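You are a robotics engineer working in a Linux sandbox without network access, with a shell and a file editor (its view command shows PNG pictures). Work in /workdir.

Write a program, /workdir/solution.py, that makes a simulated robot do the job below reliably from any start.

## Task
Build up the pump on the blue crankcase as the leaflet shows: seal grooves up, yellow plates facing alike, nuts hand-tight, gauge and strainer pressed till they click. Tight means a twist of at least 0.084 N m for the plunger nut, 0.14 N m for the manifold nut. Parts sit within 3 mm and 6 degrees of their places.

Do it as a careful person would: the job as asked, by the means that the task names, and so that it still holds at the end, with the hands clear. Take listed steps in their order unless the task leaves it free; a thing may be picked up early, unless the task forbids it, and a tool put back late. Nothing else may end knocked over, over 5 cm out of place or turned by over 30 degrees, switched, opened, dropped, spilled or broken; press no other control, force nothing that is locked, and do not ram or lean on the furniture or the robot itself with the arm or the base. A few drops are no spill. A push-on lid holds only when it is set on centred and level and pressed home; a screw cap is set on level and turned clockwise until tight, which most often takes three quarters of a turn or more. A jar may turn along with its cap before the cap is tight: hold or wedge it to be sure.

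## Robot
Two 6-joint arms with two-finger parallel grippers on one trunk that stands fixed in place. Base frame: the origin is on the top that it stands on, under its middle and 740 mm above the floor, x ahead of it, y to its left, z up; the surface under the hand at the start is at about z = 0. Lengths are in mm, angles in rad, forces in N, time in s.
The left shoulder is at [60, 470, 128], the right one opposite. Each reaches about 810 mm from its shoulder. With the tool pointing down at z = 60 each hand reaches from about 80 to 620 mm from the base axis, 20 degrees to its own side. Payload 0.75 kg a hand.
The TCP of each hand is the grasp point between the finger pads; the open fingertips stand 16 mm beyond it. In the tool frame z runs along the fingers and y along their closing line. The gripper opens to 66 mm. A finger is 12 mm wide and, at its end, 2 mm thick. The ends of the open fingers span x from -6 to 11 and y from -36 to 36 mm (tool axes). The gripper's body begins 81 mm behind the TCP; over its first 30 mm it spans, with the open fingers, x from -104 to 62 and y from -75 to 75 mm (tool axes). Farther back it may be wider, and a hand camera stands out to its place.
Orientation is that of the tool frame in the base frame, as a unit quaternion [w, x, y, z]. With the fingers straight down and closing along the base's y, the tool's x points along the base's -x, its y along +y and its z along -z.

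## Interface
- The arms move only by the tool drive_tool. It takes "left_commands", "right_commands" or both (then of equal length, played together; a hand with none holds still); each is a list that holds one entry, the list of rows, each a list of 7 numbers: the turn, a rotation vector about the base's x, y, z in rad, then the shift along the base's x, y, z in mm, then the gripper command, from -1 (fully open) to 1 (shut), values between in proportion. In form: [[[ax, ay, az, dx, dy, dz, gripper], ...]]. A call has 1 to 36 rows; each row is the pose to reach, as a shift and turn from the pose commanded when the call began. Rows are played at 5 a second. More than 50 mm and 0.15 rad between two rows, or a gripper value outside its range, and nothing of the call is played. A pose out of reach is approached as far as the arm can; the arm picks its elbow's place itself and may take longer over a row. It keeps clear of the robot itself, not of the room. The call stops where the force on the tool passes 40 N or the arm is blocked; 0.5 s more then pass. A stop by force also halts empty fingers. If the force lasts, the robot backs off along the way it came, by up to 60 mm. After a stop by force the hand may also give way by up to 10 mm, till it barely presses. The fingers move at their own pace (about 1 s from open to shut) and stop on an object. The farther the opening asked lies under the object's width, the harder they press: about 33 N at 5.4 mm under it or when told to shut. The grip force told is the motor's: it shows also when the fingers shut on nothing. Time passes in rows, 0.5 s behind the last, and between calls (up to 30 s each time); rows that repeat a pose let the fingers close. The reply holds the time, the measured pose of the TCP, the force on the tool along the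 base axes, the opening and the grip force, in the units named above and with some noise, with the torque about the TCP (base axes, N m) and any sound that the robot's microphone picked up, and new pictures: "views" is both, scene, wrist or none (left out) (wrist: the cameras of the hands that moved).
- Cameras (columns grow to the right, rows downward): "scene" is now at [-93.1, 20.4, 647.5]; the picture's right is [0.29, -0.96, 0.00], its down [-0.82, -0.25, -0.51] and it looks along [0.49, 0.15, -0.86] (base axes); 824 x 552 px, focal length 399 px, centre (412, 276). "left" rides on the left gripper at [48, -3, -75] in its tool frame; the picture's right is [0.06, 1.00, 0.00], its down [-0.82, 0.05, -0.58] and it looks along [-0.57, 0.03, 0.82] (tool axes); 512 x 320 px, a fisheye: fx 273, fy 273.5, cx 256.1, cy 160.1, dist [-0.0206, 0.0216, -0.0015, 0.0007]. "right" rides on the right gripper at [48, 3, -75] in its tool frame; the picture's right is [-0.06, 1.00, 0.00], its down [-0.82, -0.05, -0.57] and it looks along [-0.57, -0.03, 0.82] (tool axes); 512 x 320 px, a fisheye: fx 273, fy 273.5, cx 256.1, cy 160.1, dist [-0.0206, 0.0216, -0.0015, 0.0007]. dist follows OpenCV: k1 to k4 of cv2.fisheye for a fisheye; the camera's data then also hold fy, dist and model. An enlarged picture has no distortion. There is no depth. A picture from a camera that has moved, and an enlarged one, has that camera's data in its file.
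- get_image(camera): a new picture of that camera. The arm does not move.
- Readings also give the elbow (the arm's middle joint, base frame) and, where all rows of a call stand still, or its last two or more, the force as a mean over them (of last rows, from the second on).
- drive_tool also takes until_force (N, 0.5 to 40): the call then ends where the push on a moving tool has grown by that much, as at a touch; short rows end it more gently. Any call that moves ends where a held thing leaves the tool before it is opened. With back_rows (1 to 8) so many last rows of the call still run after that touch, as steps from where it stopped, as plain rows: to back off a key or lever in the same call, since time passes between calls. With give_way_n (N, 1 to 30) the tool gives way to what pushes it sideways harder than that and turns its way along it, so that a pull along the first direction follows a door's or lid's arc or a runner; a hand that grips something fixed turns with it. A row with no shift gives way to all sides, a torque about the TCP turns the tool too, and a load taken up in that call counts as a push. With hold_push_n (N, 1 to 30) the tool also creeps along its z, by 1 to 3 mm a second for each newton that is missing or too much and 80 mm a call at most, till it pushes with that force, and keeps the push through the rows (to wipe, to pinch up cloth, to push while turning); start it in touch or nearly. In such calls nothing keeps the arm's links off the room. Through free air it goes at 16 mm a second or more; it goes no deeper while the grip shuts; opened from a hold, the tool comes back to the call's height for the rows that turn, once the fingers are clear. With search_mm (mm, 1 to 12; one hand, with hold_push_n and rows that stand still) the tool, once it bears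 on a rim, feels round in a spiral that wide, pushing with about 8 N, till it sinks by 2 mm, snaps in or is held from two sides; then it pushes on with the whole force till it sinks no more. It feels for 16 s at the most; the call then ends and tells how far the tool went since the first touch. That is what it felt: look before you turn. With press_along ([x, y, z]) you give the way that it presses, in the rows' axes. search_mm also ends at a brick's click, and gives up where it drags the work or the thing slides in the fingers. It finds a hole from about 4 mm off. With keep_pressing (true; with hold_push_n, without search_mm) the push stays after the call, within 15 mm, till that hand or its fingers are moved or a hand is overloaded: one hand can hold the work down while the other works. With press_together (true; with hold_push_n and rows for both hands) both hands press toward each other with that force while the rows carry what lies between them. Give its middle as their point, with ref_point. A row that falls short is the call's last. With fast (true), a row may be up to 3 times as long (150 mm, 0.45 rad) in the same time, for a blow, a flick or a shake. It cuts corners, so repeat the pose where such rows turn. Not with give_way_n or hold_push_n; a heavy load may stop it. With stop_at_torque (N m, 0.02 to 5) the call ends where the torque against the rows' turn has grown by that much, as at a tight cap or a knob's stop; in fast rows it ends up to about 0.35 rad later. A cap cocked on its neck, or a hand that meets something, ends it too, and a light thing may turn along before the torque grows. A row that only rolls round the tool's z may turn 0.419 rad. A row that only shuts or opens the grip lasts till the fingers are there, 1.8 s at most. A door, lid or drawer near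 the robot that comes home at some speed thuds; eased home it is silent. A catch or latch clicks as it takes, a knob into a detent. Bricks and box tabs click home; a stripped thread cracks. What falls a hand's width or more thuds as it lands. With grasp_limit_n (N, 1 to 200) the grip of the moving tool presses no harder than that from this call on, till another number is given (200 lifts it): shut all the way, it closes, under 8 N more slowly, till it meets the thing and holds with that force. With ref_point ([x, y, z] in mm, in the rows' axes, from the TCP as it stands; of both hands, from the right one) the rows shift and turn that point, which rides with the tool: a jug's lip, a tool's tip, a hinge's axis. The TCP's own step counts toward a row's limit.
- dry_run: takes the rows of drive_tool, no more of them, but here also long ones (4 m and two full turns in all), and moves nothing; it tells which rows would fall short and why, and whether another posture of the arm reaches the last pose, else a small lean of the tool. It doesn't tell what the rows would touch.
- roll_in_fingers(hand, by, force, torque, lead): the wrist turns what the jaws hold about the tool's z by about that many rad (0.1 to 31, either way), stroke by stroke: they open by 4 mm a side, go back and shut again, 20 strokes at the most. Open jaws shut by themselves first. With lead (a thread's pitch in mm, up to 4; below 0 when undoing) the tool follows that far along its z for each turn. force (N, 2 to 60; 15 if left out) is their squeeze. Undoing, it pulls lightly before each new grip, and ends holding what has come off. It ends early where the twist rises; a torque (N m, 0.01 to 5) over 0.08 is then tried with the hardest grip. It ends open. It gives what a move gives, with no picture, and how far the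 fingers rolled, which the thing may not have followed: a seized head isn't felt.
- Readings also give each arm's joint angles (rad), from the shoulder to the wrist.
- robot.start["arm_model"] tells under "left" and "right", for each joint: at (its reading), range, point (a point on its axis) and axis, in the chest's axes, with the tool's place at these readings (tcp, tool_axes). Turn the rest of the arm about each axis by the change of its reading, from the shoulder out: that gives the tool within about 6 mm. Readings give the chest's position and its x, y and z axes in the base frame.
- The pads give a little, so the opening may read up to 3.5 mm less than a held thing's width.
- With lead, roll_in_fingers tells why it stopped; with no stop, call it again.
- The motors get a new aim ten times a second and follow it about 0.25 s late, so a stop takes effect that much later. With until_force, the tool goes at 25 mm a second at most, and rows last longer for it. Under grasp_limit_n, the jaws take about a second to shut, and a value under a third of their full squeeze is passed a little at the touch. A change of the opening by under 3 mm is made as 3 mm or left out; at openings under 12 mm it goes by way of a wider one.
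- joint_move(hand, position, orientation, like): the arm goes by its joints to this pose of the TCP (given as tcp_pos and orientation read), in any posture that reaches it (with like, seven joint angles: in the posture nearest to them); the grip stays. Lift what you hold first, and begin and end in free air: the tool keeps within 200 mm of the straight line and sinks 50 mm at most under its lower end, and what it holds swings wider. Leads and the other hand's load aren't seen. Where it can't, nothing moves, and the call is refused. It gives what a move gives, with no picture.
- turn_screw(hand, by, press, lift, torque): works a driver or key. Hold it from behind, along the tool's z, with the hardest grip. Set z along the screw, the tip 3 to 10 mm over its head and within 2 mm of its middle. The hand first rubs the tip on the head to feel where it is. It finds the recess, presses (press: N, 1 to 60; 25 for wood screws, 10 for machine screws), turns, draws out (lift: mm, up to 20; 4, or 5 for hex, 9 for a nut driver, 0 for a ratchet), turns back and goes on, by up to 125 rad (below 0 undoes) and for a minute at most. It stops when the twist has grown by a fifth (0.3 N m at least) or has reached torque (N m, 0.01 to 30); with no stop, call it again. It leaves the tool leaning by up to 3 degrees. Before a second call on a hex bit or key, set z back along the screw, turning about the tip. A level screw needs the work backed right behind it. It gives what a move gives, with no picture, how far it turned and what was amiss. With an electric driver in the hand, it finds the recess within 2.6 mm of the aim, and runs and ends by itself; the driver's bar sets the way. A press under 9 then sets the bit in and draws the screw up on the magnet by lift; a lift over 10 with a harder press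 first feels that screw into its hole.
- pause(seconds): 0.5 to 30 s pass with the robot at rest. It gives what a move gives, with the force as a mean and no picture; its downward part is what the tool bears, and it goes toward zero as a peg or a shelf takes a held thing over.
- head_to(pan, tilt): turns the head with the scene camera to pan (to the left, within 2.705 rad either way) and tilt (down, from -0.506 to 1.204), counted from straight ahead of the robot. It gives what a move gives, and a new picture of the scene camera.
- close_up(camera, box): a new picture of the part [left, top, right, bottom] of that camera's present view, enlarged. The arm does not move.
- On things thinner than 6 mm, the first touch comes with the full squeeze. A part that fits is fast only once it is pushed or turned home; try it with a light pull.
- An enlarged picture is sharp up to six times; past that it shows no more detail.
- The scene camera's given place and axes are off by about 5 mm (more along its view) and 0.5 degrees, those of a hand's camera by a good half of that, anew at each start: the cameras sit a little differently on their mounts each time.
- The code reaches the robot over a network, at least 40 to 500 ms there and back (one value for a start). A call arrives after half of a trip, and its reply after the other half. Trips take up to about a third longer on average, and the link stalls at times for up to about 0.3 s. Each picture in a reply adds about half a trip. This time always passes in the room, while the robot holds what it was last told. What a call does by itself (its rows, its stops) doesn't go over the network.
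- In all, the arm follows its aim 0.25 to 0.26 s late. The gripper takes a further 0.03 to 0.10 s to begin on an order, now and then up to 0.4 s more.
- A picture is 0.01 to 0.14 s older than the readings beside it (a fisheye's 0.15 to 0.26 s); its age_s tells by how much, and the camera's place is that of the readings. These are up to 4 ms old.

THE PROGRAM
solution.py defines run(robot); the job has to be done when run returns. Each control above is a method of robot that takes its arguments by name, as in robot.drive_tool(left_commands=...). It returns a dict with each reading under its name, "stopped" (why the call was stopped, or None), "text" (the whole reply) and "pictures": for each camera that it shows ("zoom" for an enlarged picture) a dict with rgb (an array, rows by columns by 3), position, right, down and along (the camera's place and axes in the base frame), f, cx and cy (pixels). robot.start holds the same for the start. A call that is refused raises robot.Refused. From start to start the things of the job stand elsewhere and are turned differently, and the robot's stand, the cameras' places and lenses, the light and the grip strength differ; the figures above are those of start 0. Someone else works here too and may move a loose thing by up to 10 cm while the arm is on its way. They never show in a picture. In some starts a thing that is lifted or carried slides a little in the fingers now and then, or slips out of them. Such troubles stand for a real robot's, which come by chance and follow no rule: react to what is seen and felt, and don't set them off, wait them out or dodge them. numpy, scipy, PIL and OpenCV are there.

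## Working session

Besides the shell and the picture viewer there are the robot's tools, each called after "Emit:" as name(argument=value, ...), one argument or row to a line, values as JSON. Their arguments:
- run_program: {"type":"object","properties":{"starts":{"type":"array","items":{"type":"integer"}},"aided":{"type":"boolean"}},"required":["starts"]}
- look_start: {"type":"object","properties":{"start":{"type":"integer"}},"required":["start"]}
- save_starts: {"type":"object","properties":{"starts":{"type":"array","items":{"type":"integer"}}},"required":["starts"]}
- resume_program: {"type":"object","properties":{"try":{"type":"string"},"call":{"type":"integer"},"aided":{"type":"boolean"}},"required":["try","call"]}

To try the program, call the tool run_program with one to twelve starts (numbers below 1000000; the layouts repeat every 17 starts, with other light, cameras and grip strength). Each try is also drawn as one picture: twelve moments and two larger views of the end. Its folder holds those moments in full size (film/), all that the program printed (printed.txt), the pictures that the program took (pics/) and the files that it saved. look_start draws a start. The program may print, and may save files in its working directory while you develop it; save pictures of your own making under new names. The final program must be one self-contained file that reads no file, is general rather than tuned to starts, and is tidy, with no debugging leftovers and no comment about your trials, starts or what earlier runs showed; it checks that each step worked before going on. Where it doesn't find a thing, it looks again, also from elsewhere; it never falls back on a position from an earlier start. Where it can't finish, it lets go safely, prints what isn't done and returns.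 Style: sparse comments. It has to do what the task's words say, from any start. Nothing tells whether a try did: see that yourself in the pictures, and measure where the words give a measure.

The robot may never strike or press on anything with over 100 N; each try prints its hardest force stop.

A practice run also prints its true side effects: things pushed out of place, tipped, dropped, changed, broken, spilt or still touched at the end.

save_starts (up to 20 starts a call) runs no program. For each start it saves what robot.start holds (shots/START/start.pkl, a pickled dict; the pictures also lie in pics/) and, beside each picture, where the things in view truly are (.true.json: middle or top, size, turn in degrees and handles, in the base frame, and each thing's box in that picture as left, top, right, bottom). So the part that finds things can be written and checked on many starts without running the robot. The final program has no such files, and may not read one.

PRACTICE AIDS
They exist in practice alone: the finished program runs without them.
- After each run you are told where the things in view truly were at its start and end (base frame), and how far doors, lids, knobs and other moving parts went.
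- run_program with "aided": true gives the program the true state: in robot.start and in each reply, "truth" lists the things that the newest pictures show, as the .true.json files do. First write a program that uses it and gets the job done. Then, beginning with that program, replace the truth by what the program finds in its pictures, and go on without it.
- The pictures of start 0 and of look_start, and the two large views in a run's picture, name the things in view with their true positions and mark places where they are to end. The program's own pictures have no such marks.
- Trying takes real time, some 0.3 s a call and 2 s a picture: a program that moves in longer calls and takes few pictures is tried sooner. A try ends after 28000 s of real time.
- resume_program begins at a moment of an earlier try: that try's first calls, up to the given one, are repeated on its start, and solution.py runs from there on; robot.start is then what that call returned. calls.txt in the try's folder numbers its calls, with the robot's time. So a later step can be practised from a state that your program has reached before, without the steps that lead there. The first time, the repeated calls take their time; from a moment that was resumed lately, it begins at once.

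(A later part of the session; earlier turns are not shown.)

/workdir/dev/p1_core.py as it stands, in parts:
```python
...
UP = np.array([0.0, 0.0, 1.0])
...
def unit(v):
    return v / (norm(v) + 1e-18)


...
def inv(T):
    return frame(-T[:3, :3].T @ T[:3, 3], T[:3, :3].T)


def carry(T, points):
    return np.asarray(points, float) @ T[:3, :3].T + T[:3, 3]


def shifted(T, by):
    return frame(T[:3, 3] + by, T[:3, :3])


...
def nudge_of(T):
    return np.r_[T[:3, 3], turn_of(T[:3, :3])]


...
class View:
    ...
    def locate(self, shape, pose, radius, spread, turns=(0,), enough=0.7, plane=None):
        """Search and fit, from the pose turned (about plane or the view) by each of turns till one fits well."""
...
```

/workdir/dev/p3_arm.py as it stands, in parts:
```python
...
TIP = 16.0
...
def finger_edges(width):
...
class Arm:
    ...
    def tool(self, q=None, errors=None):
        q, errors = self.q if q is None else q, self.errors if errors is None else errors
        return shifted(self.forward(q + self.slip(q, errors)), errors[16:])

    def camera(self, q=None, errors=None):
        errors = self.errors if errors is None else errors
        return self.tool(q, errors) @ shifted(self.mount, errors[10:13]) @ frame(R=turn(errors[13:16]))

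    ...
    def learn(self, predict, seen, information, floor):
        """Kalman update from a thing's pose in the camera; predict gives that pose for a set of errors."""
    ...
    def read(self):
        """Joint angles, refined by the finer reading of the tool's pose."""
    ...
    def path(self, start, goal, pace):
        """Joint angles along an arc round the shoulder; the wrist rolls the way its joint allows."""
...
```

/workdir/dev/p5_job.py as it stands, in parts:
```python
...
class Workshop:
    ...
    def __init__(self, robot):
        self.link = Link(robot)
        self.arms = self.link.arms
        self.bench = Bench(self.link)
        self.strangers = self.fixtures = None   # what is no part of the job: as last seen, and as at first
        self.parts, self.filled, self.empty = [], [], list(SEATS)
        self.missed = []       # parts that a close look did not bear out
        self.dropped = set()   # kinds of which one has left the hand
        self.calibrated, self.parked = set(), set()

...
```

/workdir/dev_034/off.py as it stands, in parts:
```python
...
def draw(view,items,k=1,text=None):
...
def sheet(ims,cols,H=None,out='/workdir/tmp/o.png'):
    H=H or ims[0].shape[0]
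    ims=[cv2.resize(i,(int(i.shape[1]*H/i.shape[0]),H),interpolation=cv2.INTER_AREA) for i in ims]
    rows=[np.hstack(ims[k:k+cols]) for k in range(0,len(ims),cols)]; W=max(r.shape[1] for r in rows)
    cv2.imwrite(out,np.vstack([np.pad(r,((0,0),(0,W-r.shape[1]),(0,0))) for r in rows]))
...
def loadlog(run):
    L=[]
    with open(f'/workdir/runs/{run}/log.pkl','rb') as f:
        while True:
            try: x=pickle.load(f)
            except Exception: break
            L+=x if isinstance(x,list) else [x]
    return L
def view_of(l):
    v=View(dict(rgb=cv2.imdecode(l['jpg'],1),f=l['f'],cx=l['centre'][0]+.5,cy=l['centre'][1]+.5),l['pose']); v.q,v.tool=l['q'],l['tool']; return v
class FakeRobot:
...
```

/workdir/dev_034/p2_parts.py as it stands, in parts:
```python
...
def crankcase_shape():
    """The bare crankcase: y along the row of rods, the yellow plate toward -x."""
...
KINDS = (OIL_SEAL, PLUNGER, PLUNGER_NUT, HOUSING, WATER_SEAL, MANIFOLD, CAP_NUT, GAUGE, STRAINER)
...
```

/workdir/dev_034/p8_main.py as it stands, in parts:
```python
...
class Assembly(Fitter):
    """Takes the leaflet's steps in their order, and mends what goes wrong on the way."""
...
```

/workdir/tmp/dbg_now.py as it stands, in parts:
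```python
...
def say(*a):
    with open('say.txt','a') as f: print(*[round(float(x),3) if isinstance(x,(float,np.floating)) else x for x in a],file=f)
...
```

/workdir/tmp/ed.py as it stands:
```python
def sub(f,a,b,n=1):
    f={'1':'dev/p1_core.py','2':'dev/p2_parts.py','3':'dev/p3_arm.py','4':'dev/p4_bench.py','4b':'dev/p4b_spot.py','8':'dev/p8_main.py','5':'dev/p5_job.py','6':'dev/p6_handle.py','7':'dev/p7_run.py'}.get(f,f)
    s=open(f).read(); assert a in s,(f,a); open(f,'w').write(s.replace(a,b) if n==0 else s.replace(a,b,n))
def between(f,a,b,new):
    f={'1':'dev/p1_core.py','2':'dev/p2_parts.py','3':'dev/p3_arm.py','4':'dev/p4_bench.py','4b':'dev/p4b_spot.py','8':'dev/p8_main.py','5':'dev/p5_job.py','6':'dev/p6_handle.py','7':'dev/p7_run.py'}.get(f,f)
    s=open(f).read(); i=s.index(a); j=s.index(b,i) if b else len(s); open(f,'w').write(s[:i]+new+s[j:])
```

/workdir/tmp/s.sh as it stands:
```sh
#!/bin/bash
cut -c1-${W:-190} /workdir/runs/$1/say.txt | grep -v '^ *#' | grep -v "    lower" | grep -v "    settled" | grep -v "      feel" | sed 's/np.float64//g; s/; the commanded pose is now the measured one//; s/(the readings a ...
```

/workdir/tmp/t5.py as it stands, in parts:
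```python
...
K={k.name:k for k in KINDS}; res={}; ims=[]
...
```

View /workdir/runs/035_start36/film.png

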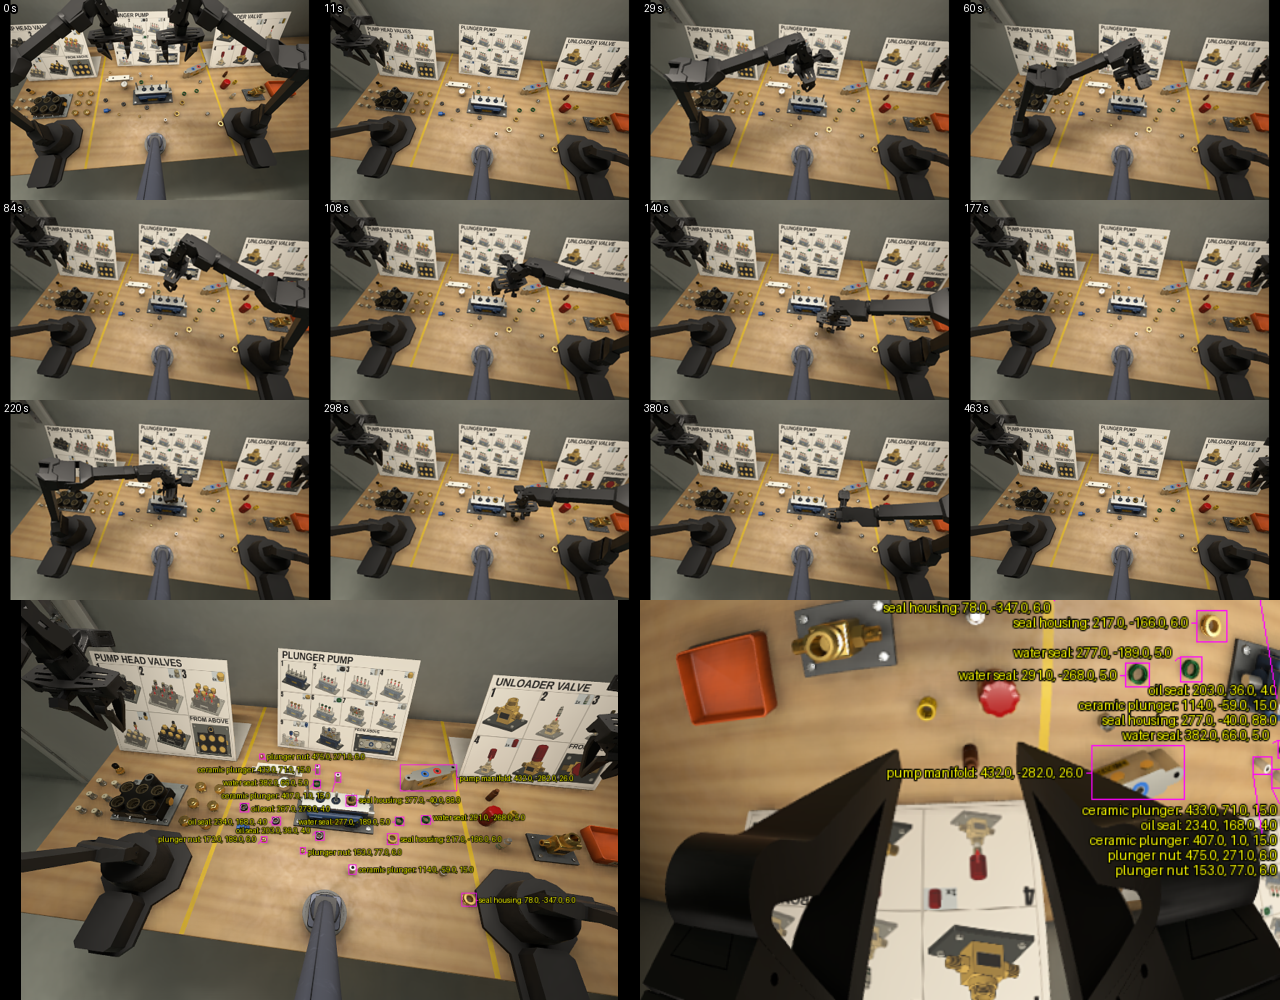

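```bash
cd /workdir; cat dev/off.py tmp/v.py; grep -n "#" runs/035_start36/say.txt | head -40 | cut -c1-40 | tr '\n' ' '
```

```text
# offline helpers: exec this to get the solution's namespace
import os,pickle,json,glob,sys,time
for _f in ('p1_core','p2_parts','p3_arm','p4_bench','p4b_spot','p5_job','p6_handle','p7_run','p8_main'):
    if os.path.exists(f'/workdir/dev/{_f}.py'): exec(compile(open(f'/workdir/dev/{_f}.py').read(),_f,'exec'))
def say(*a): pass
def keep(*a,**k): pass
def clock(): return ''
def probe_nut(*a): pass
np.set_printoptions(precision=2,suppress=True,linewidth=200)
def draw(view,items,k=1,text=None):
    im=cv2.resize(view.rgb[:,:,::-1],None,fx=k,fy=k,interpolation=cv2.INTER_CUBIC)
    for shape,pose,col in items:
        _,uv,_=view.trace(shape,pose)
        if not len(uv): continue
        for p,s in zip(uv,view.shows(uv)):
            if np.abs(p).max()<5000: cv2.circle(im,(int((p[0]+.5)*k*16-8),int((p[1]+.5)*k*16-8)),12,col if s else (128,128,128),-1,cv2.LINE_AA,4)
    if text: cv2.putText(im,text,(3,14),0,.5,(0,255,255),1)
    return im
def sheet(ims,cols,H=None,out='/workdir/tmp/o.png'):
    H=H or ims[0].shape[0]
    ims=[cv2.resize(i,(int(i.shape[1]*H/i.shape[0]),H),interpolation=cv2.INTER_AREA) for i in ims]
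    rows=[np.hstack(ims[k:k+cols]) for k in range(0,len(ims),cols)]; W=max(r.shape[1] for r in rows)
    cv2.imwrite(out,np.vstack([np.pad(r,((0,0),(0,W-r.shape[1]),(0,0))) for r in rows]))
def loadpic(f):
    p=json.load(open(f+'.json')); p['rgb']=cv2.imread(f+'.png')[:,:,::-1].copy(); return p
def loadlog(run):
    L=[]
    with open(f'/workdir/runs/{run}/log.pkl','rb') as f:
        while True:
            try: x=pickle.load(f)
            except Exception: break
            L+=x if isinstance(x,list) else [x]
    return L
def view_of(l):
    v=View(dict(rgb=cv2.imdecode(l['jpg'],1),f=l['f'],cx=l['centre'][0]+.5,cy=l['centre'][1]+.5),l['pose']); v.q,v.tool=l['q'],l['tool']; return v
class FakeRobot:
    def __init__(s,start=0): s.start=pickle.load(open(f'/workdir/shots/{start}/start.pkl','rb'))
def truth(s): return json.load(open(f'/workdir/shots/{s%17}/pics/000_scene.true.json'))['things']
def all_edges(shape,eye):
    h=shape.hides; shape.hides=lambda p,e,slack=.25: np.zeros(len(p),bool)
    P,T=shape.edges(eye); del shape.hides
    return P,T,~shape.hides(P,eye)
def bundle(make,G,items,free,rounds=(8,5,3,2,2),spread=(10,10,10,.1,.1,.1),quiet=False):
    """items: list of [view,pose,(prior)]; refines the named entries of G"""
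    G=dict(G); S=np.diag(1/np.array(spread,float)**2)
    for reach in rounds:
        base=make(G); vs=[make({**G,k:G[k]+1e-4}) for k in free]; A=np.eye(len(free))*.3; b=np.zeros(len(free)); shares=[]
        for it in items:
            view=it[0]; prior=it[2] if len(it)>2 else None
            f=view.fit(base,it[1],spread,prior=prior,reaches=(reach,)); it[1]=f.pose; shares.append(f.share)
            tc=inv(view.pose)@f.pose; eye=inv(tc)[:3,3]; P,T,seen=all_edges(base,eye); loc=carry(tc,P); uv=view.pixels(loc)
            al=view.pixels(carry(tc,P+.01*T))-uv; al/=np.linalg.norm(al,axis=1,keepdims=True)+1e-12; n=np.c_[-al[:,1],al[:,0]]
            off,st=view.nearest_edges(uv,n,reach); w=st*seen*view.shows(uv)/(1+(off/max(.6,reach/2.5))**2)
            pull=(np.c_[n,-(n*loc[:,:2]).sum(1)/loc[:,2]]*view.f/loc[:,2:])@tc[:3,:3]; Jp=np.c_[pull,np.cross(P,pull)]
            Jg=np.array([((lambda Q: Q-P if len(Q)==len(P) else 0*P)(all_edges(v,eye)[0])*pull).sum(1)/1e-4 for v in vs]).T
            Hpp=Jp.T@(Jp*w[:,None])+S; Hpg=Jp.T@(Jg*w[:,None]); K=np.linalg.solve(Hpp,Hpg).T
            gp=Jp.T@(w*off)+(S@nudge_of(inv(f.pose)@prior) if prior is not None else 0)
            A+=Jg.T@(Jg*w[:,None])-K@Hpg; b+=Jg.T@(w*off)-K@gp
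        d=np.linalg.solve(A,b)
        for k,x in zip(free,d): G[k]+=x
    if not quiet: print('share %.3f'%np.mean(shares),{k:(round(float(G[k]),2),round(float(s),2)) for k,s in zip(free,np.sqrt(np.diag(np.linalg.inv(A))))})
    return G
def load_ck(path):
    G=globals()
    class U(pickle.Unpickler):
        def persistent_load(s,i): return G[i[1:]] if i[0]=='C' else [k for k in G.values() if isinstance(k,Kind) and k.name==i[1:]][0]
    return U(open('/workdir/runs/'+path,'rb')).load()[1]
def state_at(run,idx,L=None):
    """An Assembly as it stood at log entry idx (parts that were seen by a hand since the last map are dropped)."""
    L=L or loadlog(run); s=int(run.split('start')[1])%17; job=Assembly(FakeRobot(s)); K={k.name:k for k in KINDS}
    w=max(i for i in range(idx+1) if L[i]['tag']=='wide'); W=L[w]
    job.bench.pump=W['pump']; job.bench.wide=view_of(W); job.strangers=Relief(np.float32(W['heights']))
    for a,e in zip(job.arms,W['errors']): a.errors=e
    job.parts=[Part(K[n],p,m) for n,p,m in W['parts']]; filled=list(W['filled']); last=None
    for l in L[w:idx+1]:
        if l['tag']=='see': last=l
        if l['tag']=='held' and last is not None:
            job.parts=[p for p in job.parts if norm(p.pose[:3,3]-last['fit'][:3,3])>15]; last=None
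        if l['tag']=='seated' and l['seat'] not in filled: filled.append(l['seat'])
    job.filled=[SEATS[k] for k in filled]; job.empty=[x for x in SEATS if x not in job.filled]
    for a in job.arms: a.q=a.joints(frame(a.shoulder+(200,0,172),facing(0))); a.aim=a.q.copy(); job.parked.add(a)
    if L[idx].get('arm'):
        a=job.arms[L[idx]['arm']=='right']; a.q=L[idx]['q']; a.aim=a.q.copy(); a.width=L[idx]['width']; job.parked.discard(a)
    return job
# usage: v.py cols height run:idx,idx,... [run:tag=see/kind=strainer/max]
exec(open('/workdir/dev/off.py').read())
cols,H=int(sys.argv[1]),int(sys.argv[2]); ims=[]
K={k.name:k for k in KINDS}
for a in sys.argv[3:]:
    run,sel=a.split(':'); L=loadlog(run)
    if '=' in sel:
        c=dict(x.split('=') for x in sel.split('/')); n=int(c.pop('n',99)); sk=int(c.pop('skip',0))
        idx=[i for i,l in enumerate(L) if all(v in str(l.get(k)) for k,v in c.items())][sk:sk+n]
    else: idx=[int(x) for x in sel.split(',')]
    for i in idx:
        l=L[i]; v=view_of(l); items=[]
        if 'kind' in l and not os.environ.get('RAW'): items=[(K[l['kind']].shape,l['fit'],(0,0,255))]
        if l['tag']=='pump':
            sh=crankcase_shape()
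            for s in l['filled']: sh.join(SEATS[s].kind.shape,(0,SEATS[s].y,SEATS[s].z),edges=s==15)
            items=[(sh,l['fit'],(0,0,255))]
        if l['tag']=='note': items=[(K[n].shape,p,(0,0,255)) for n,p,m in l['parts']]
        ims.append(draw(v,items,1,'%s #%d %s %.2f'%(run[4:].replace('start','s'),i,l['tag'],l.get('share',0))))
sheet(ims,cols,H)
1:      #9 wide 2:      #10 pump 3:      #11 pump 4:      #12 pump 5:      #13 pump 6:      #14 pump 7:      #15 pump 8:      #16 pump 9:      #17 pump 11:      #18 pump 12:      #19 pump 13:      #20 pump 14:      #21 pump 15:      #22 pump 16:      #23 pump 17:      #24 pump 18:      #25 pump 20:      #26 wide 25:      #27 see 27:      #28 see 34:      #29 see 36:      #30 see 43:      #31 see 45:      #32 see 50:      #33 held 52:      #34 pump 73:      #35 seated 79:      #36 see 81:      #37 see 88:      #38 see 90:      #39 see 97:      #40 see 99:      #41 see 106:      #42 see 108:      #43 see 115:      #44 see 117:      #45 see 124:      #46 see 126:      #47 see 133:      #48 see 
```

```bash
cd /workdir; cat > tmp/a.py <<'EOF'
exec(open('/workdir/dev/off.py').read())
L=loadlog('035_start36'); K={k.name:k for k in KINDS}
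print([ (a*1000).round(0) if 0 else a for a in L[26]['errors']])
for e in L[26]['errors']: print((e[:10]*1000).round(1), e[10:13], (e[13:16]*1000).round(1), e[16:])
ims=[]
for i in (18,19,20,21,22,23,24,25,10,11):
    l=L[i]; v=view_of(l); v.tool=l['tool']
    ims.append(draw(v,[(crankcase_shape(),l['fit'],(0,0,255)),(finger_edges(l['width']),v.tool,(0,255,0))],1,'%d %.2f w%.1f'%(i,l['share'],l['width'])))
for i in (28,30,32):
    l=L[i]; v=view_of(l)
    ims.append(draw(v,[(K[l['kind']].shape,l['fit'],(0,0,255)),(finger_edges(l['width']),v.tool,(0,255,0))],1,'%d %.2f w%.1f'%(i,l['share'],l['width'])))
sheet(ims,5,380)
EOF
python tmp/a.py
```

```text
[array([ 0.01,  0.  , -0.01,  0.01, -0.05,  0.01,  0.  ,  0.  , -0.  ,  0.  ,  4.12,  5.45, -4.21, -0.  ,  0.  , -0.  , -4.36,  9.01,  0.42]), array([-0.  , -0.04,  0.01,  0.01, -0.01, -0.05,  0.  ,  0.  ,  0.01,  0.01,  5.07, -1.78,  5.02,  0.01,  0.01, -0.  , -2.24,  8.95,  4.22])]
[  7.7   1.5  -6.    5.  -53.6  12.7   0.2   0.4  -2.3   4.4] [ 4.12  5.45 -4.21] [-1.2  1.3 -3.8] [-4.36  9.01  0.42]
[ -2.2 -39.   13.4   5.4 -13.7 -52.9   1.6   0.6   8.   15. ] [ 5.07 -1.78  5.02] [ 8.4  9.5 -0.1] [-2.24  8.95  4.22]
```

View /workdir/tmp/o.png

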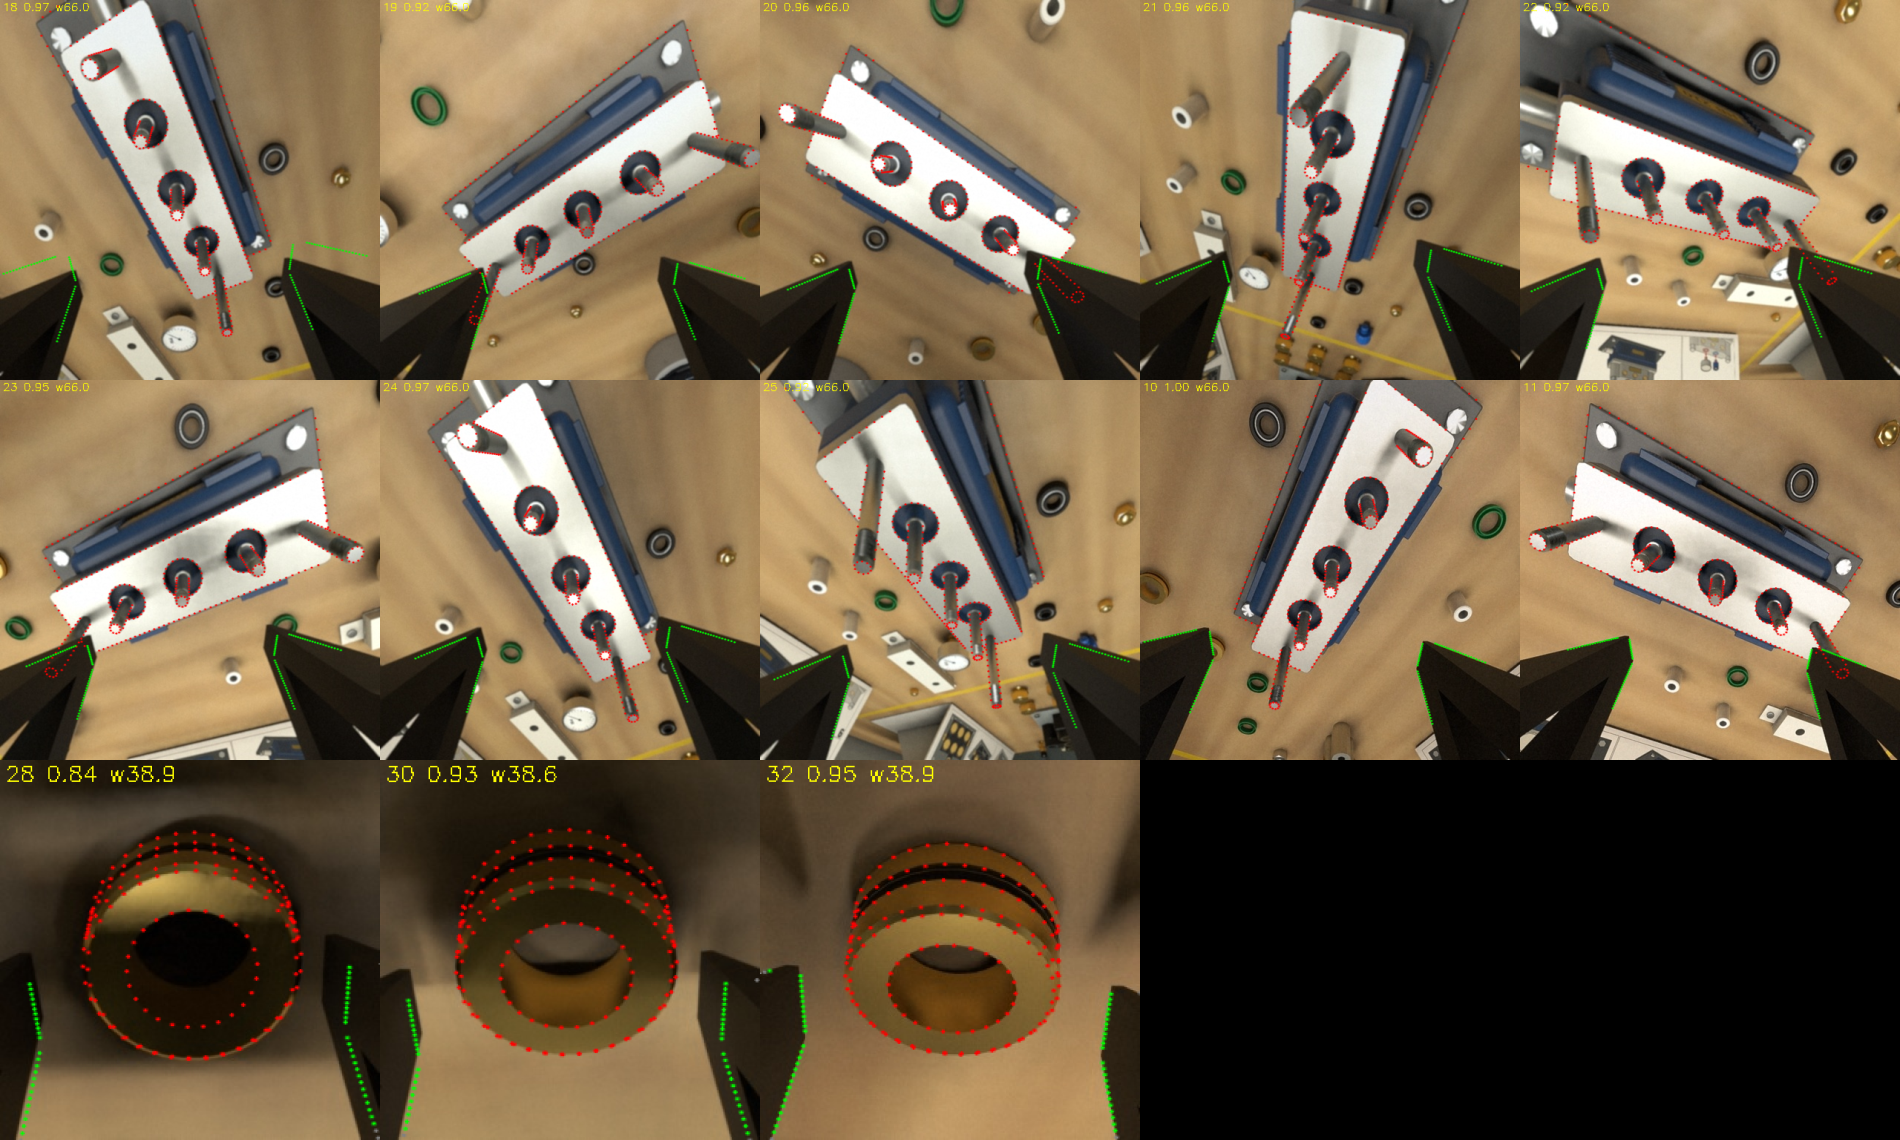

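```bash
cd /workdir; cat > tmp/a.py <<'EOF'
exec(open('/workdir/dev/off.py').read())
L=loadlog('035_start36'); job=Assembly(FakeRobot(2)); arm=job.arms[1]
ims=[]
for i in (18,19,20,21,22,23,24,25):
    l=L[i]; v=view_of(l); v.pose=arm.camera(l['q']); v.tool=arm.tool(l['q'])
    f=v.locate(finger_edges(66.), v.tool, 8, (3, 3, 3, 0.004, 0.004, 0.004))
    g=v.locate(finger_edges(66.), v.tool, 14, (6, 6, 6, 0.02, 0.02, 0.02))
    g2=v.locate(finger_edges(66.), g.pose, 5, (6, 6, 6, 0.02, 0.02, 0.02))
    print(i, round(f.share,2), nudge_of(inv(v.tool)@f.pose)*(1,1,1,57,57,57), round(g.share,2), nudge_of(inv(v.tool)@g.pose)*(1,1,1,57,57,57), round(g2.share,2), nudge_of(inv(v.tool)@g2.pose)*(1,1,1,57,57,57))
    ims.append(draw(v,[(finger_edges(66.),v.tool,(255,0,0)),(finger_edges(66.),f.pose,(0,0,255)),(finger_edges(66.),g2.pose,(0,255,0))],1))
sheet(ims,4,480)
for r in sorted(glob.glob('runs/03[245]_start*')):
    L=loadlog(r[5:]); W=[l for l in L if l['tag']=='wide']
    if len(W)>1: print(r[5:], *[ (e[10:13].round(1), (e[13:16]*1000).round(0)) for e in W[1]['errors']])
EOF
python tmp/a.py | sed -e 's/array//g'
```

```text
18 0.53 [-3.75  1.87 -4.44  0.02  0.03 -0.01] 0.75 [-4.07  2.47 -5.65 -0.24  0.21  1.43] 0.74 [-4.05  2.56 -5.73  0.1   0.28  1.6 ]
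19 0.73 [-4.06  2.16 -5.73 -0.48  0.01  0.94] 0.75 [-4.1   2.35 -5.53 -0.65  0.04  1.22] 0.77 [-4.11  2.35 -5.51 -0.69 -0.01  1.22]
20 1.0 [-7.4  -0.65  3.77  0.01  0.02 -0.11] 1.0 [-7.4  -0.77  3.78 -0.3   0.11 -0.31] 1.0 [-7.4  -0.81  3.8  -0.4   0.15 -0.37]
21 0.99 [-7.43 -0.66  3.95  0.04  0.04 -0.16] 0.99 [-7.43 -0.77  3.97 -0.24  0.18 -0.35] 1.0 [-7.42 -0.81  3.97 -0.33  0.21 -0.4 ]
22 1.0 [-7.44 -0.67  3.88  0.03  0.06 -0.16] 1.0 [-7.44 -0.8   3.89 -0.26  0.24 -0.36] 1.0 [-7.44 -0.84  3.9  -0.36  0.29 -0.42]
23 0.54 [-3.8   1.87 -4.27  0.01  0.06 -0.01] 0.82 [-4.1   2.51 -5.62 -0.1   0.22  1.53] 0.8 [-4.08  2.64 -5.68  0.29  0.29  1.74]
24 0.74 [-3.92  2.12 -6.17 -0.44  0.01  0.91] 0.78 [-4.    2.43 -5.88 -0.35  0.1   1.36] 0.77 [-4.    2.51 -5.9  -0.13  0.12  1.48]
25 0.59 [-3.76  1.88 -4.73 -0.06 -0.02  0.13] 0.74 [-4.03  2.37 -5.76 -0.42  0.1   1.32] 0.74 [-4.01  2.42 -5.82 -0.25  0.1   1.42]
032_start0 (([ 3.7, -2.7, -3.7]), ([1., 3., 2.])) (([-1.3, -1. ,  1.7]), ([0., 1., 1.]))
032_start10 (([-1.4, -0.7, -0.3]), ([2., 1., 1.])) (([-4.4, -2.1,  4.7]), ([-1.,  3.,  7.]))
032_start11 (([-1.7, -0.2, -3.1]), ([-4., -1., -2.])) (([-0.9,  1.9,  1.1]), ([1., 5., 6.]))
032_start12 (([ 2.2, -0.3, -3. ]), ([-4., -3., -0.])) (([-2.7, -2.8, -0.5]), ([1., 1., 3.]))
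032_start13 (([ 1.8, -0.3, -3.1]), ([-0.,  4.,  2.])) (([ 0.3,  0. , -0.7]), ([ 1., -1., -4.]))
032_start14 (([-0.1,  0.6,  1.1]), ([-1.,  7.,  2.])) (([ 1.7,  0. , -0.7]), ([ 1., -4.,  2.]))
032_start15 (([ 1.3, -0.3, -0.3]), ([-3., -3., -3.])) (([ 3.3, -1.4, -1.4]), ([-4.,  1., -5.]))
032_start16 (([ 1.3, -2.2, -6.3]), ([5., 4., 5.])) (([ 3.4,  4.2, -3.4]), ([1., 4., 4.]))
032_start4 (([ 1.9,  1.6, -5.6]), ([-4., -3., -1.])) (([ 0.6, -0.2, -0.3]), ([-3., -0.,  1.]))
032_start7 (([-3.2, -2.7, -0.9]), ([ 0., -3., -2.])) (([ 3.8,  1. , -3.1]), ([-4., -3., -2.]))
032_start8 (([ 1.8, -1.1,  0.7]), ([-2., -0.,  0.])) (([ 0. ,  0.9, -4.5]), ([-1.,  1.,  2.]))
032_start9 (([-4.2,  1.3,  0.3]), ([-2., -0., -2.])) (([1.6, 2.1, 0.3]), ([-3.,  4.,  4.]))
034_start17 (([-1.7,  2.5,  1.3]), ([ 2.,  0., -0.])) (([-0.3,  0.7,  0.9]), ([-1.,  0., -0.]))
034_start18 (([-2.9, -0.4,  3.2]), ([-1.,  3.,  3.])) (([ 2.8,  0.3, -1.8]), ([ 3.,  1., -0.]))
034_start19 (([ 3.1, -0.9, -2.7]), ([-4., -2.,  1.])) (([0.9, 0.2, 0.1]), ([-4.,  2., -1.]))
034_start20 (([2.4, 1.9, 0.6]), ([ 1., -1., -1.])) (([ 3.8, -0.1, -2.2]), ([-1.,  0.,  2.]))
034_start21 (([ 1.3,  3.4, -1.1]), ([3., 1., 1.])) (([ 2.3,  0. , -2.8]), ([-2., -1., -1.]))
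034_start22 (([ 3.6, -1.4,  0.4]), ([-0., -1.,  3.])) (([ 0.7, -3.4, -4.1]), ([ 1., -3.,  2.]))
034_start23 (([-0. ,  3.4,  1.1]), ([-0., -1., -4.])) (([-2.9, -1.7,  7.3]), ([ 0., -1., -0.]))
034_start24 (([-2.1, -0.1,  0.5]), ([-7.,  2., -0.])) (([-0.5, -1.5, -1.8]), ([-4.,  1.,  0.]))
034_start25 (([-2.3, -1.7,  1.8]), ([ 1.,  0., -2.])) (([ 1. ,  1.1, -3.3]), ([-1., -1., -1.]))
034_start26 (([-3. ,  2.1,  3.3]), ([ 5., -3., -3.])) (([-1.1, -2.2, -2.9]), ([4., 2., 3.]))
034_start27 (([ 0.4, -0.4, -0.2]), ([-6., -1., -4.])) (([-1.3,  0.8, -2.6]), ([3., 3., 3.]))
034_start31 (([ 1.3,  0.4, -4.6]), ([ 2., -5., -2.])) (([-2.1, -2.4,  3.5]), ([-1.,  2.,  5.]))
035_start34 (([ 1.1, -1.2, -5.1]), ([ 3., -0.,  0.])) (([-4.5, -0.1,  1.8]), ([-1., -1.,  4.]))
035_start35 (([1.3, 4.5, 1.7]), ([ 1., -1.,  1.])) (([-0.7,  1. , -3.8]), ([-7., -2., -2.]))
035_start36 (([ 4.1,  5.5, -4.2]), ([-1.,  1., -4.])) (([ 5.1, -1.8,  5. ]), ([ 8.,  9., -0.]))
035_start37 (([ 0.8, -3.4, -2.5]), ([-2., -2., -3.])) (([ 5.4,  0.5, -3. ]), ([-0.,  2.,  2.]))
035_start38 (([0.1, 2.4, 3.8]), ([ 1., -4., -1.])) (([-3.9, -0.3,  3.8]), ([-1., -0.,  0.]))
035_start39 (([-0.6,  2. ,  0.5]), ([ 0., -1., -5.])) (([-1.4,  1.6, -0.2]), ([-2.,  0.,  3.]))
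035_start40 (([-4.3,  0. ,  4.5]), ([0., 3., 0.])) (([ 3.3, -2.6, -2.1]), ([-1.,  1.,  2.]))
035_start41 (([-1.4,  0.6, -1.4]), ([-3.,  2., -1.])) (([ 1.4, -2.2,  0.5]), ([-3.,  3.,  4.]))
035_start42 (([ 0.1, -0. ,  0.8]), ([0., 3., 3.])) (([-0.2,  0.5,  0.8]), ([-2.,  4.,  4.]))
035_start43 (([-0.6, -0.7, -2.2]), ([-4.,  3., -0.])) (([ 1.6, -0.3,  1.6]), ([-1.,  3.,  1.]))
035_start44 (([-1.1,  1.2, -0.8]), ([ 1., -1., -1.])) (([ 3.4, -0.7, -3.8]), ([ 4.,  1., -2.]))
035_start45 (([-0.5, -0.5,  0.1]), ([ 3., -1., -1.])) (([-0.4,  2.8,  1.4]), ([-2., -1.,  1.]))
```

View /workdir/tmp/o.png

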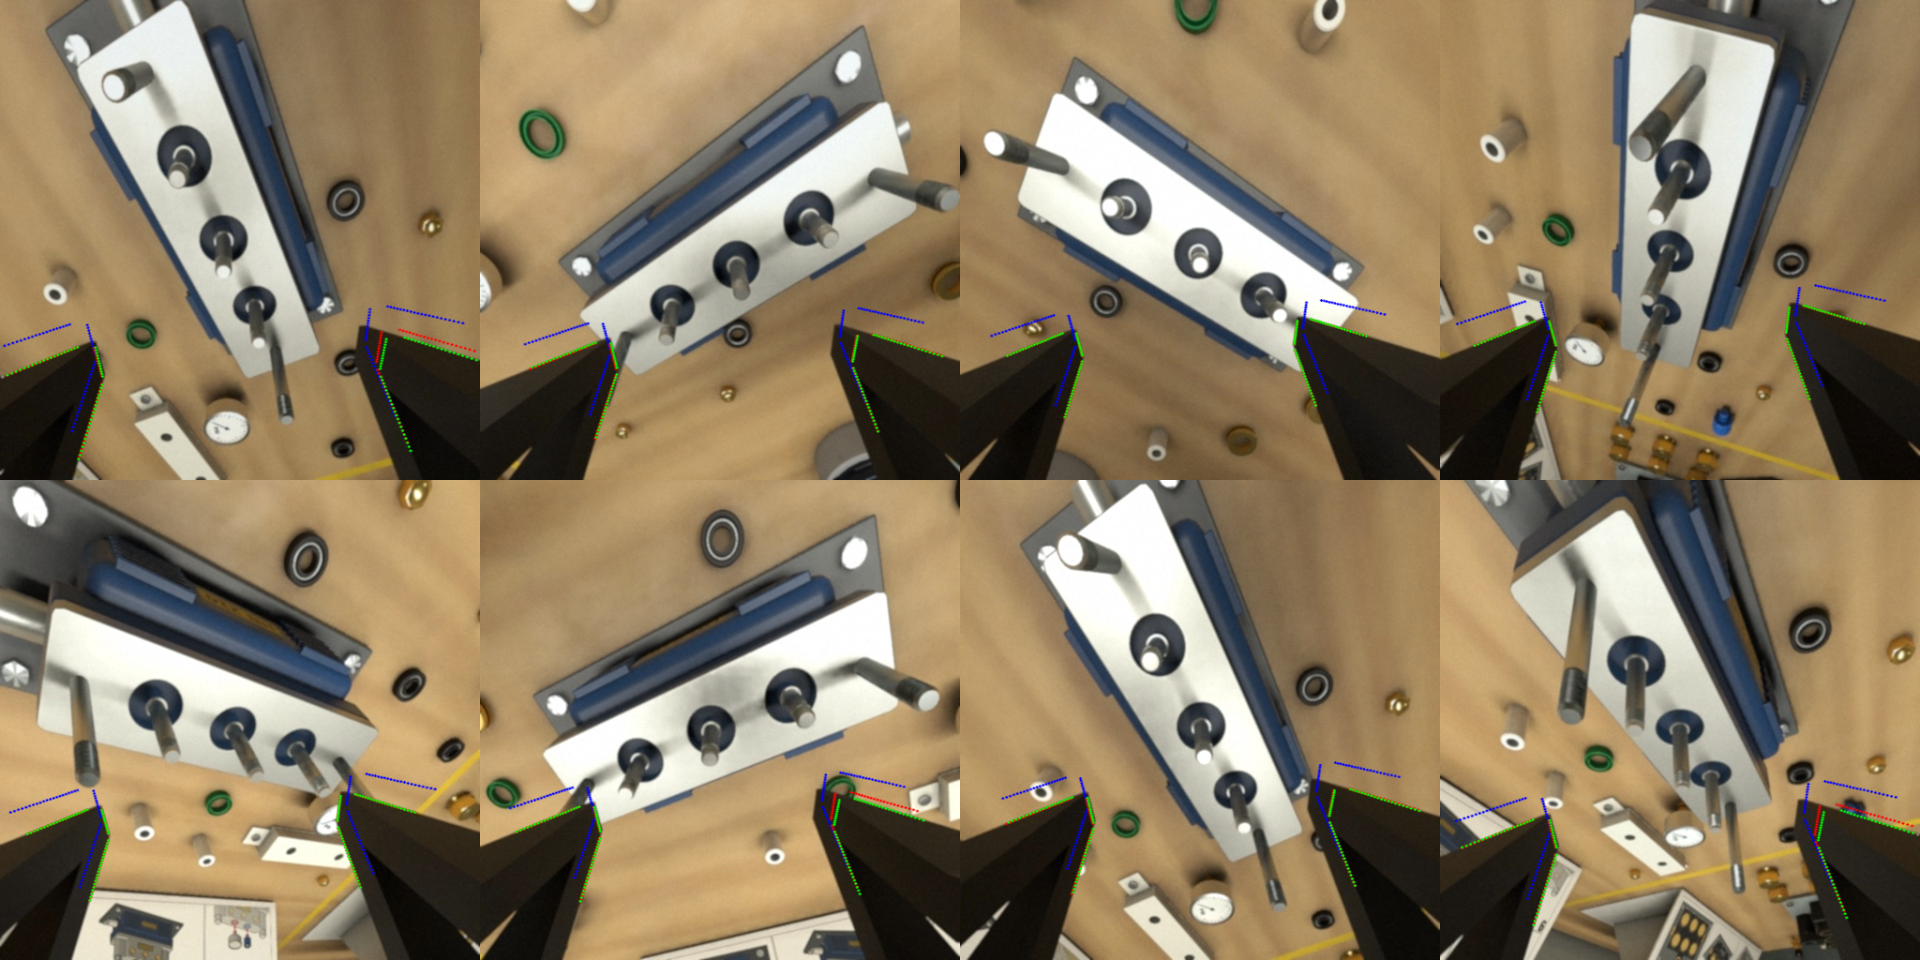

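```bash
cd /workdir; cat > tmp/a.py <<'EOF'
exec(open('/workdir/dev/off.py').read())
job=Assembly(FakeRobot(2)); t0=time.time()
for r in sorted(glob.glob('runs/03[245]_start*')):
    L=loadlog(r[5:]); W=[i for i,l in enumerate(L) if l['tag']=='wide']
    for arm in job.arms:
        out=[]; old=[]
        for l in [l for l in L[:W[1]] if l['tag']=='pump' and l['arm']==arm.name]:
            v=view_of(l); v.pose=arm.camera(l['q']); v.tool=arm.tool(l['q']); sh=finger_edges(l['width'])
            sight=unit(carry(v.tool,TIP*UP)-v.eye)
            fs=[v.locate(sh, shifted(v.tool,far*sight), 11, (3, 3, 3, 0.004, 0.004, 0.004)) for far in (0,-4,4,-8,8)]
            f=max(fs,key=lambda f:f.count); out.append(np.r_[(inv(v.tool)@f.pose)[:3,3],f.share]); old.append(fs[0].share)
        out=np.array(out); e=L[W[1]]['errors'][arm.name=='right']
        print(r[9:],arm.name[0],'med',np.median(out[:,:3],0),'maxdev %.1f'%np.abs(out[:,:3]-np.median(out[:,:3],0)).max(),'minshare %.2f old %.2f'%(out[:,3].min(),min(old)))
print(time.time()-t0)
EOF
python tmp/a.py | sed -e 's/array//g' | awk '{print}' | sort -k11 | awk 'NR<=100' | cut -c1-110 | column -c 230
```

```text
bash: column: command not found
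```

```bash
cd /workdir; python tmp/a.py > tmp/a.txt; tail -1 tmp/a.txt; awk '{for(i=1;i<=NF;i++){if($i=="maxdev")d=$(i+1); if($i=="minshare")m=$(i+1)}; if(d>0.6||m<0.9)print}' tmp/a.txt | cut -c1-110; wc -l tmp/a.txt
```

```text
64.63574814796448
73 tmp/a.txt
```

```bash
cd /workdir; cat > tmp/e.py <<'EOF'
import sys; sys.path.insert(0,'tmp')
from ed import *
between('3','        fit = view.locate(finger_edges','            self.learn(lambda errors: inv(self.camera(view.q, errors)) @ self.tool',
'''        sight, spread = unit(carry(view.tool, TIP * UP) - view.eye), (3, 3, 3, 0.004, 0.004, 0.004)
        fits = [view.locate(finger_edges(self.width), shifted(view.tool, far * sight), 11, spread) for far in (0, -4, 4, -8, 8)]
        fit = max(fits, key=lambda fit: fit.count)
        if fit.share > 0.85:
''')
EOF
python tmp/e.py
cat > tmp/k.py <<'EOF'
# k.py run kind : compact log of one kind's episode in a drop-harness run
import sys,re
run,kind=sys.argv[1],sys.argv[2]; out=[]; cur=[]
for l in open(f'/workdir/runs/{run}/say.txt'):
    cur.append(l.rstrip())
    if l.startswith('RESULT'):
        if kind in l[:30]: out=cur
        cur=[]
s=''
for l in out:
    t=l.strip()
    if t.startswith(('lower','settled','feel','calibrated','SURVEY','cwd','STOPPED','pump','press ','before')) and 'passed' not in t: continue
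    t=re.sub(r'\[wall.*?\]','',t); t=re.sub(r'np.float64','',t); t=re.sub(r' +',' ',t); t=re.sub(r'(\d\.\d)\d+',r'\1',t) if t.startswith(('PLAN','SEARCH','INJ','down')) else t
    t=re.sub(r'moved \[.*?\]','',t); t=re.sub(r'change \[.*?\]','',t); t=re.sub(r'; the commanded.*','',t)
    if t.startswith('#'): s+=t.split()[0]+' '; continue
    print(s+t[:200]); s=''
EOF
python tmp/k.py 035_start34 water; echo; python tmp/k.py 035_start38 cera
```

```text
PLAN water seal [319.9 -43.3 4.6] -> 0.0 left lean 0.4 merit 12.6 bold 0 t 574.0 
PLAN water seal [319.9 -43.3 4.6] -> 0.0 left lean 0.4 merit 12.6 bold 0 t 574.0 
#77 see water seal [321.27 -42.77 0.27]  0.823
#78 see water seal [320.74 -42.66 0.7 ]  0.833
shut 17.9 3.5 [ 0.47 0.25 -0.65] 601.5
TEXT 294 drive_tool ['heard: thud']
INJECTED drop at [314.1 9.1 197.1]
TROUBLE the left arm was stopped: the held thing left the tool 609.9 
#80 SEARCH [319.1 5.7 0. ] [('water seal', 344.0, -101.0, 1, (0.9)), ('water seal', 323.0, -33.0, 1, (0.9)), ('water seal', 182.0, 30.0, 1, (0.8))] lacking 0 619.3
PLAN water seal [322.7 -33.3 4.6] -> 0.0 left lean 0.2 merit 12.8 bold 0 t 619.3 
#81 see water seal [324.09 -33.3 0.24]  0.864
reversed 0.864 126.092 -> 0.756 61.2
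shades [52. 47. 37. 31. 30. 29. 28. 28. 28.]
#82 see water seal [324.14 -33. 0.22]  0.888
reversed 0.888 129.589 -> 0.794 62.737
shades [51. 45. 35. 30. 29. 28. 28. 28. 28.]
shut 19.2 2.9 [-0.2 0.59 -0.51] 646.1
#83 held [ 4.05 0.04 21.59]  0.778 19.2
#84 peck (0, 0, 0) -1.876 22.0 663.0
home -3.719 21.1 670.7
#85 seated [-0.04 -0.21 5.43] 0.442 47.261
#86 seated [-0.01 0.17 13.32] 0.617 66.024
after tamp -8.248 20.7
#87 seated [-0.03 0.56 3.32] 0.532 63.837
after tamp -7.906 20.7
#88 seated [-0.16 0.12 8.49] 0.544 63.15
after tamp -8.156 20.7
#89 seated [-0.09 0.01 -1.13] 0.497 59.662
#90 seated [-0.69 -0.39 11.24] 0.602 68.66
TROUBLE the water seal does not go home 778.1 
#91 held [ 2.03 0.24 18.18]  0.537 23.6
down [326.6 -33.4 0.2] target [324.1 -33. 0.2]
PLAN water seal [326.6 -33.3 4.8] -> 0.0 left lean 0.4 merit 10.6 bold 0 t 800.1 
#92 see water seal [324.77 -31.7 0.46]  0.843
reversed 0.843 122.181 -> 0.784 63.487
shades [47. 42. 32. 25. 23. 22. 22. 23. 23.]
#93 see water seal [324.55 -31.7 0.36]  0.84
reversed 0.84 121.853 -> 0.799 66.3
shades [47. 41. 31. 26. 24. 23. 23. 24. 25.]
shut 17.3 3.5 [ 0.67 -0.58 0.42] 817.9
#94 held [ 4.69 0.05 20.26]  0.749 17.3
#95 peck (0, 0, 0) 0.582 17.3 834.9
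home -0.763 23.2 851.8
#96 seated [0.08 0.1 9.37] 0.229 24.73
#97 seated [ 0.25 0.09 15.74] 0.372 40.144
after tamp -8.265 20.3
#98 seated [-0.4 0.03 9.07] 0.368 41.987
#99 seated [-0.03 0.08 15.51] 0.394 43.775
TROUBLE the water seal is not at its seat 889.8 
#100 seated [ 0.01 0.43 15.32] 0.352 38.0
#130 SEARCH [279.8 151.7 0. ] [('water seal', 183.0, 30.0, 1, (0.9)), ('water seal', 344.0, -101.0, 1, (0.9)), ('water seal', 381.0, 60.0, 0, (0.5))] lacking 0 1118.9
PLAN water seal [182.6 30.1 4.6] -> 0.0 left lean 0 merit 16.2 bold 0 t 1118.9 
#131 see water seal [173.65 30.61 0.11]  0.002
reversed 0.002 0.356 -> 0.005 0.373
shades [53. 53. 53. 53. 53. 53. 53. 53. 53.]
TROUBLE the water seal is not where it was 1136.6 
#146 SEARCH [177.2 37.1 0. ] [('water seal', 344.0, -101.0, 1, (0.9)), ('water seal', 187.0, -26.0, 1, (0.9)), ('water seal', 381.0, 60.0, 0, (0.5))] lacking 0 1201.7
PLAN water seal [186.6 -25.6 4.5] -> 0.0 left lean 0 merit 15.9 bold 0 t 1201.7 
#147 see water seal [186.94 -26.83 0.88]  0.9
reversed 0.9 129.577 -> 0.767 56.0
shades [44. 41. 32. 25. 24. 22. 21. 21. 21.]
#148 see water seal [186.91 -26.93 0.91]  0.926
reversed 0.926 133.28 -> 0.817 59.616
shades [47. 43. 32. 27. 24. 23. 22. 22. 22.]
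shut 18.8 2.6 [-0.86 0.88 -0.15] 1233.3
#149 held [ 2.53 0.01 21.19]  0.87 18.8
#150 peck (0, 0, 0) -0.484 18.8 1253.3
home 19.531 23.4 1258.2
#151 seated [ 0.18 -0.17 8.75] 0.257 28.76
#152 seated [-0.28 -0.48 20.99] 0.32 34.87
after tamp 24.384 19.8
#153 seated [ 0.19 -0.3 6.09] 0.316 37.018
#154 seated [-0.05 -0.35 7.74] 0.342 39.969
after tamp 18.222 21.3
#155 seated [-0.34 0.01 6.56] 0.386 45.128
#156 seated [0.1 0.19 4.15] 0.405 47.377
STOPPED 681 drive_tool stopped in row 12 (left hand): the force on the tool passed its limit at 40 N (the readings are from after the stop)
after tamp 0.856 22.6
#157 seated [-0.27 0.57 1.61] 0.561 66.223
DONE water seal 0.0 high 1.605 t 1326.5 
RESULT water seal placed 752 ['the held thing left the tool', ' water seal does not go home', 'ater seal is not at its seat', 'ter seal is not where it was']

PLAN ceramic plunger [337.6 264.0 15.0] -> 42.0 left lean 0 merit 16.2 bold 0 t 278.5 
PLAN ceramic plunger [337.6 264.0 15.0] -> 42.0 left lean 0 merit 16.2 bold 0 t 278.5 
#40 see ceramic plunger [336.42 263.83 0.8 ]  0.824
#41 see ceramic plunger [336.59 263.8 0.57]  0.873
shut 14.7 19.8 [ 1.34 -0.57 -0.21] 297.1
TEXT 129 drive_tool ['heard: thud']
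INJECTED drop at [340.6 259.3 202.5]
TROUBLE the left arm was stopped: the held thing left the tool 303.9 
#43 SEARCH [340.5 259.4 0. ] [('ceramic plunger', 178.0, 6.0, 1, (0.6)), ('ceramic plunger', 162.0, 352.0, 0, (0.6)), ('ceramic plunger', 361.0, 63.0, 1, (0.6))] lacking 0 311.4
PLAN ceramic plunger [162.1 351.6 8.0] -> 42.0 left lean -0.9 merit 10.8 bold 0 t 311.4 
#44 see ceramic plunger [166.8 365.35 8.26]  0.689
reversed 0.689 62.692 -> 0.776 58.971
#45 see ceramic plunger [167. 365.29 8.43]  0.731
reversed 0.731 65.8 -> 0.761 54.759
shut 15.0 20.6 [ 0.52 -0.88 -0.1 ] 337.2
#46 held [-6.76 -0.06 20.86]  0.741 14.7
#47 peck (0, 0, 0) 0.58 14.7 360.3
home 3.424 14.7 367.2
#48 seated [-0.14 -0.39 2.33] 0.597 51.331
after tamp 2.069 10.9
#49 seated [ 0.33 -0.69 1.67] 0.618 51.915
DONE ceramic plunger 42.0 high 1.67 t 390.3 
RESULT ceramic plunger placed 112 ['the held thing left the tool']
```

```bash
cd /workdir; RAW=1 python tmp/v.py 6 300 035_start34:83,85,86,87,88,90,94,96,98,151,153,157
```

```text
(no output)
```

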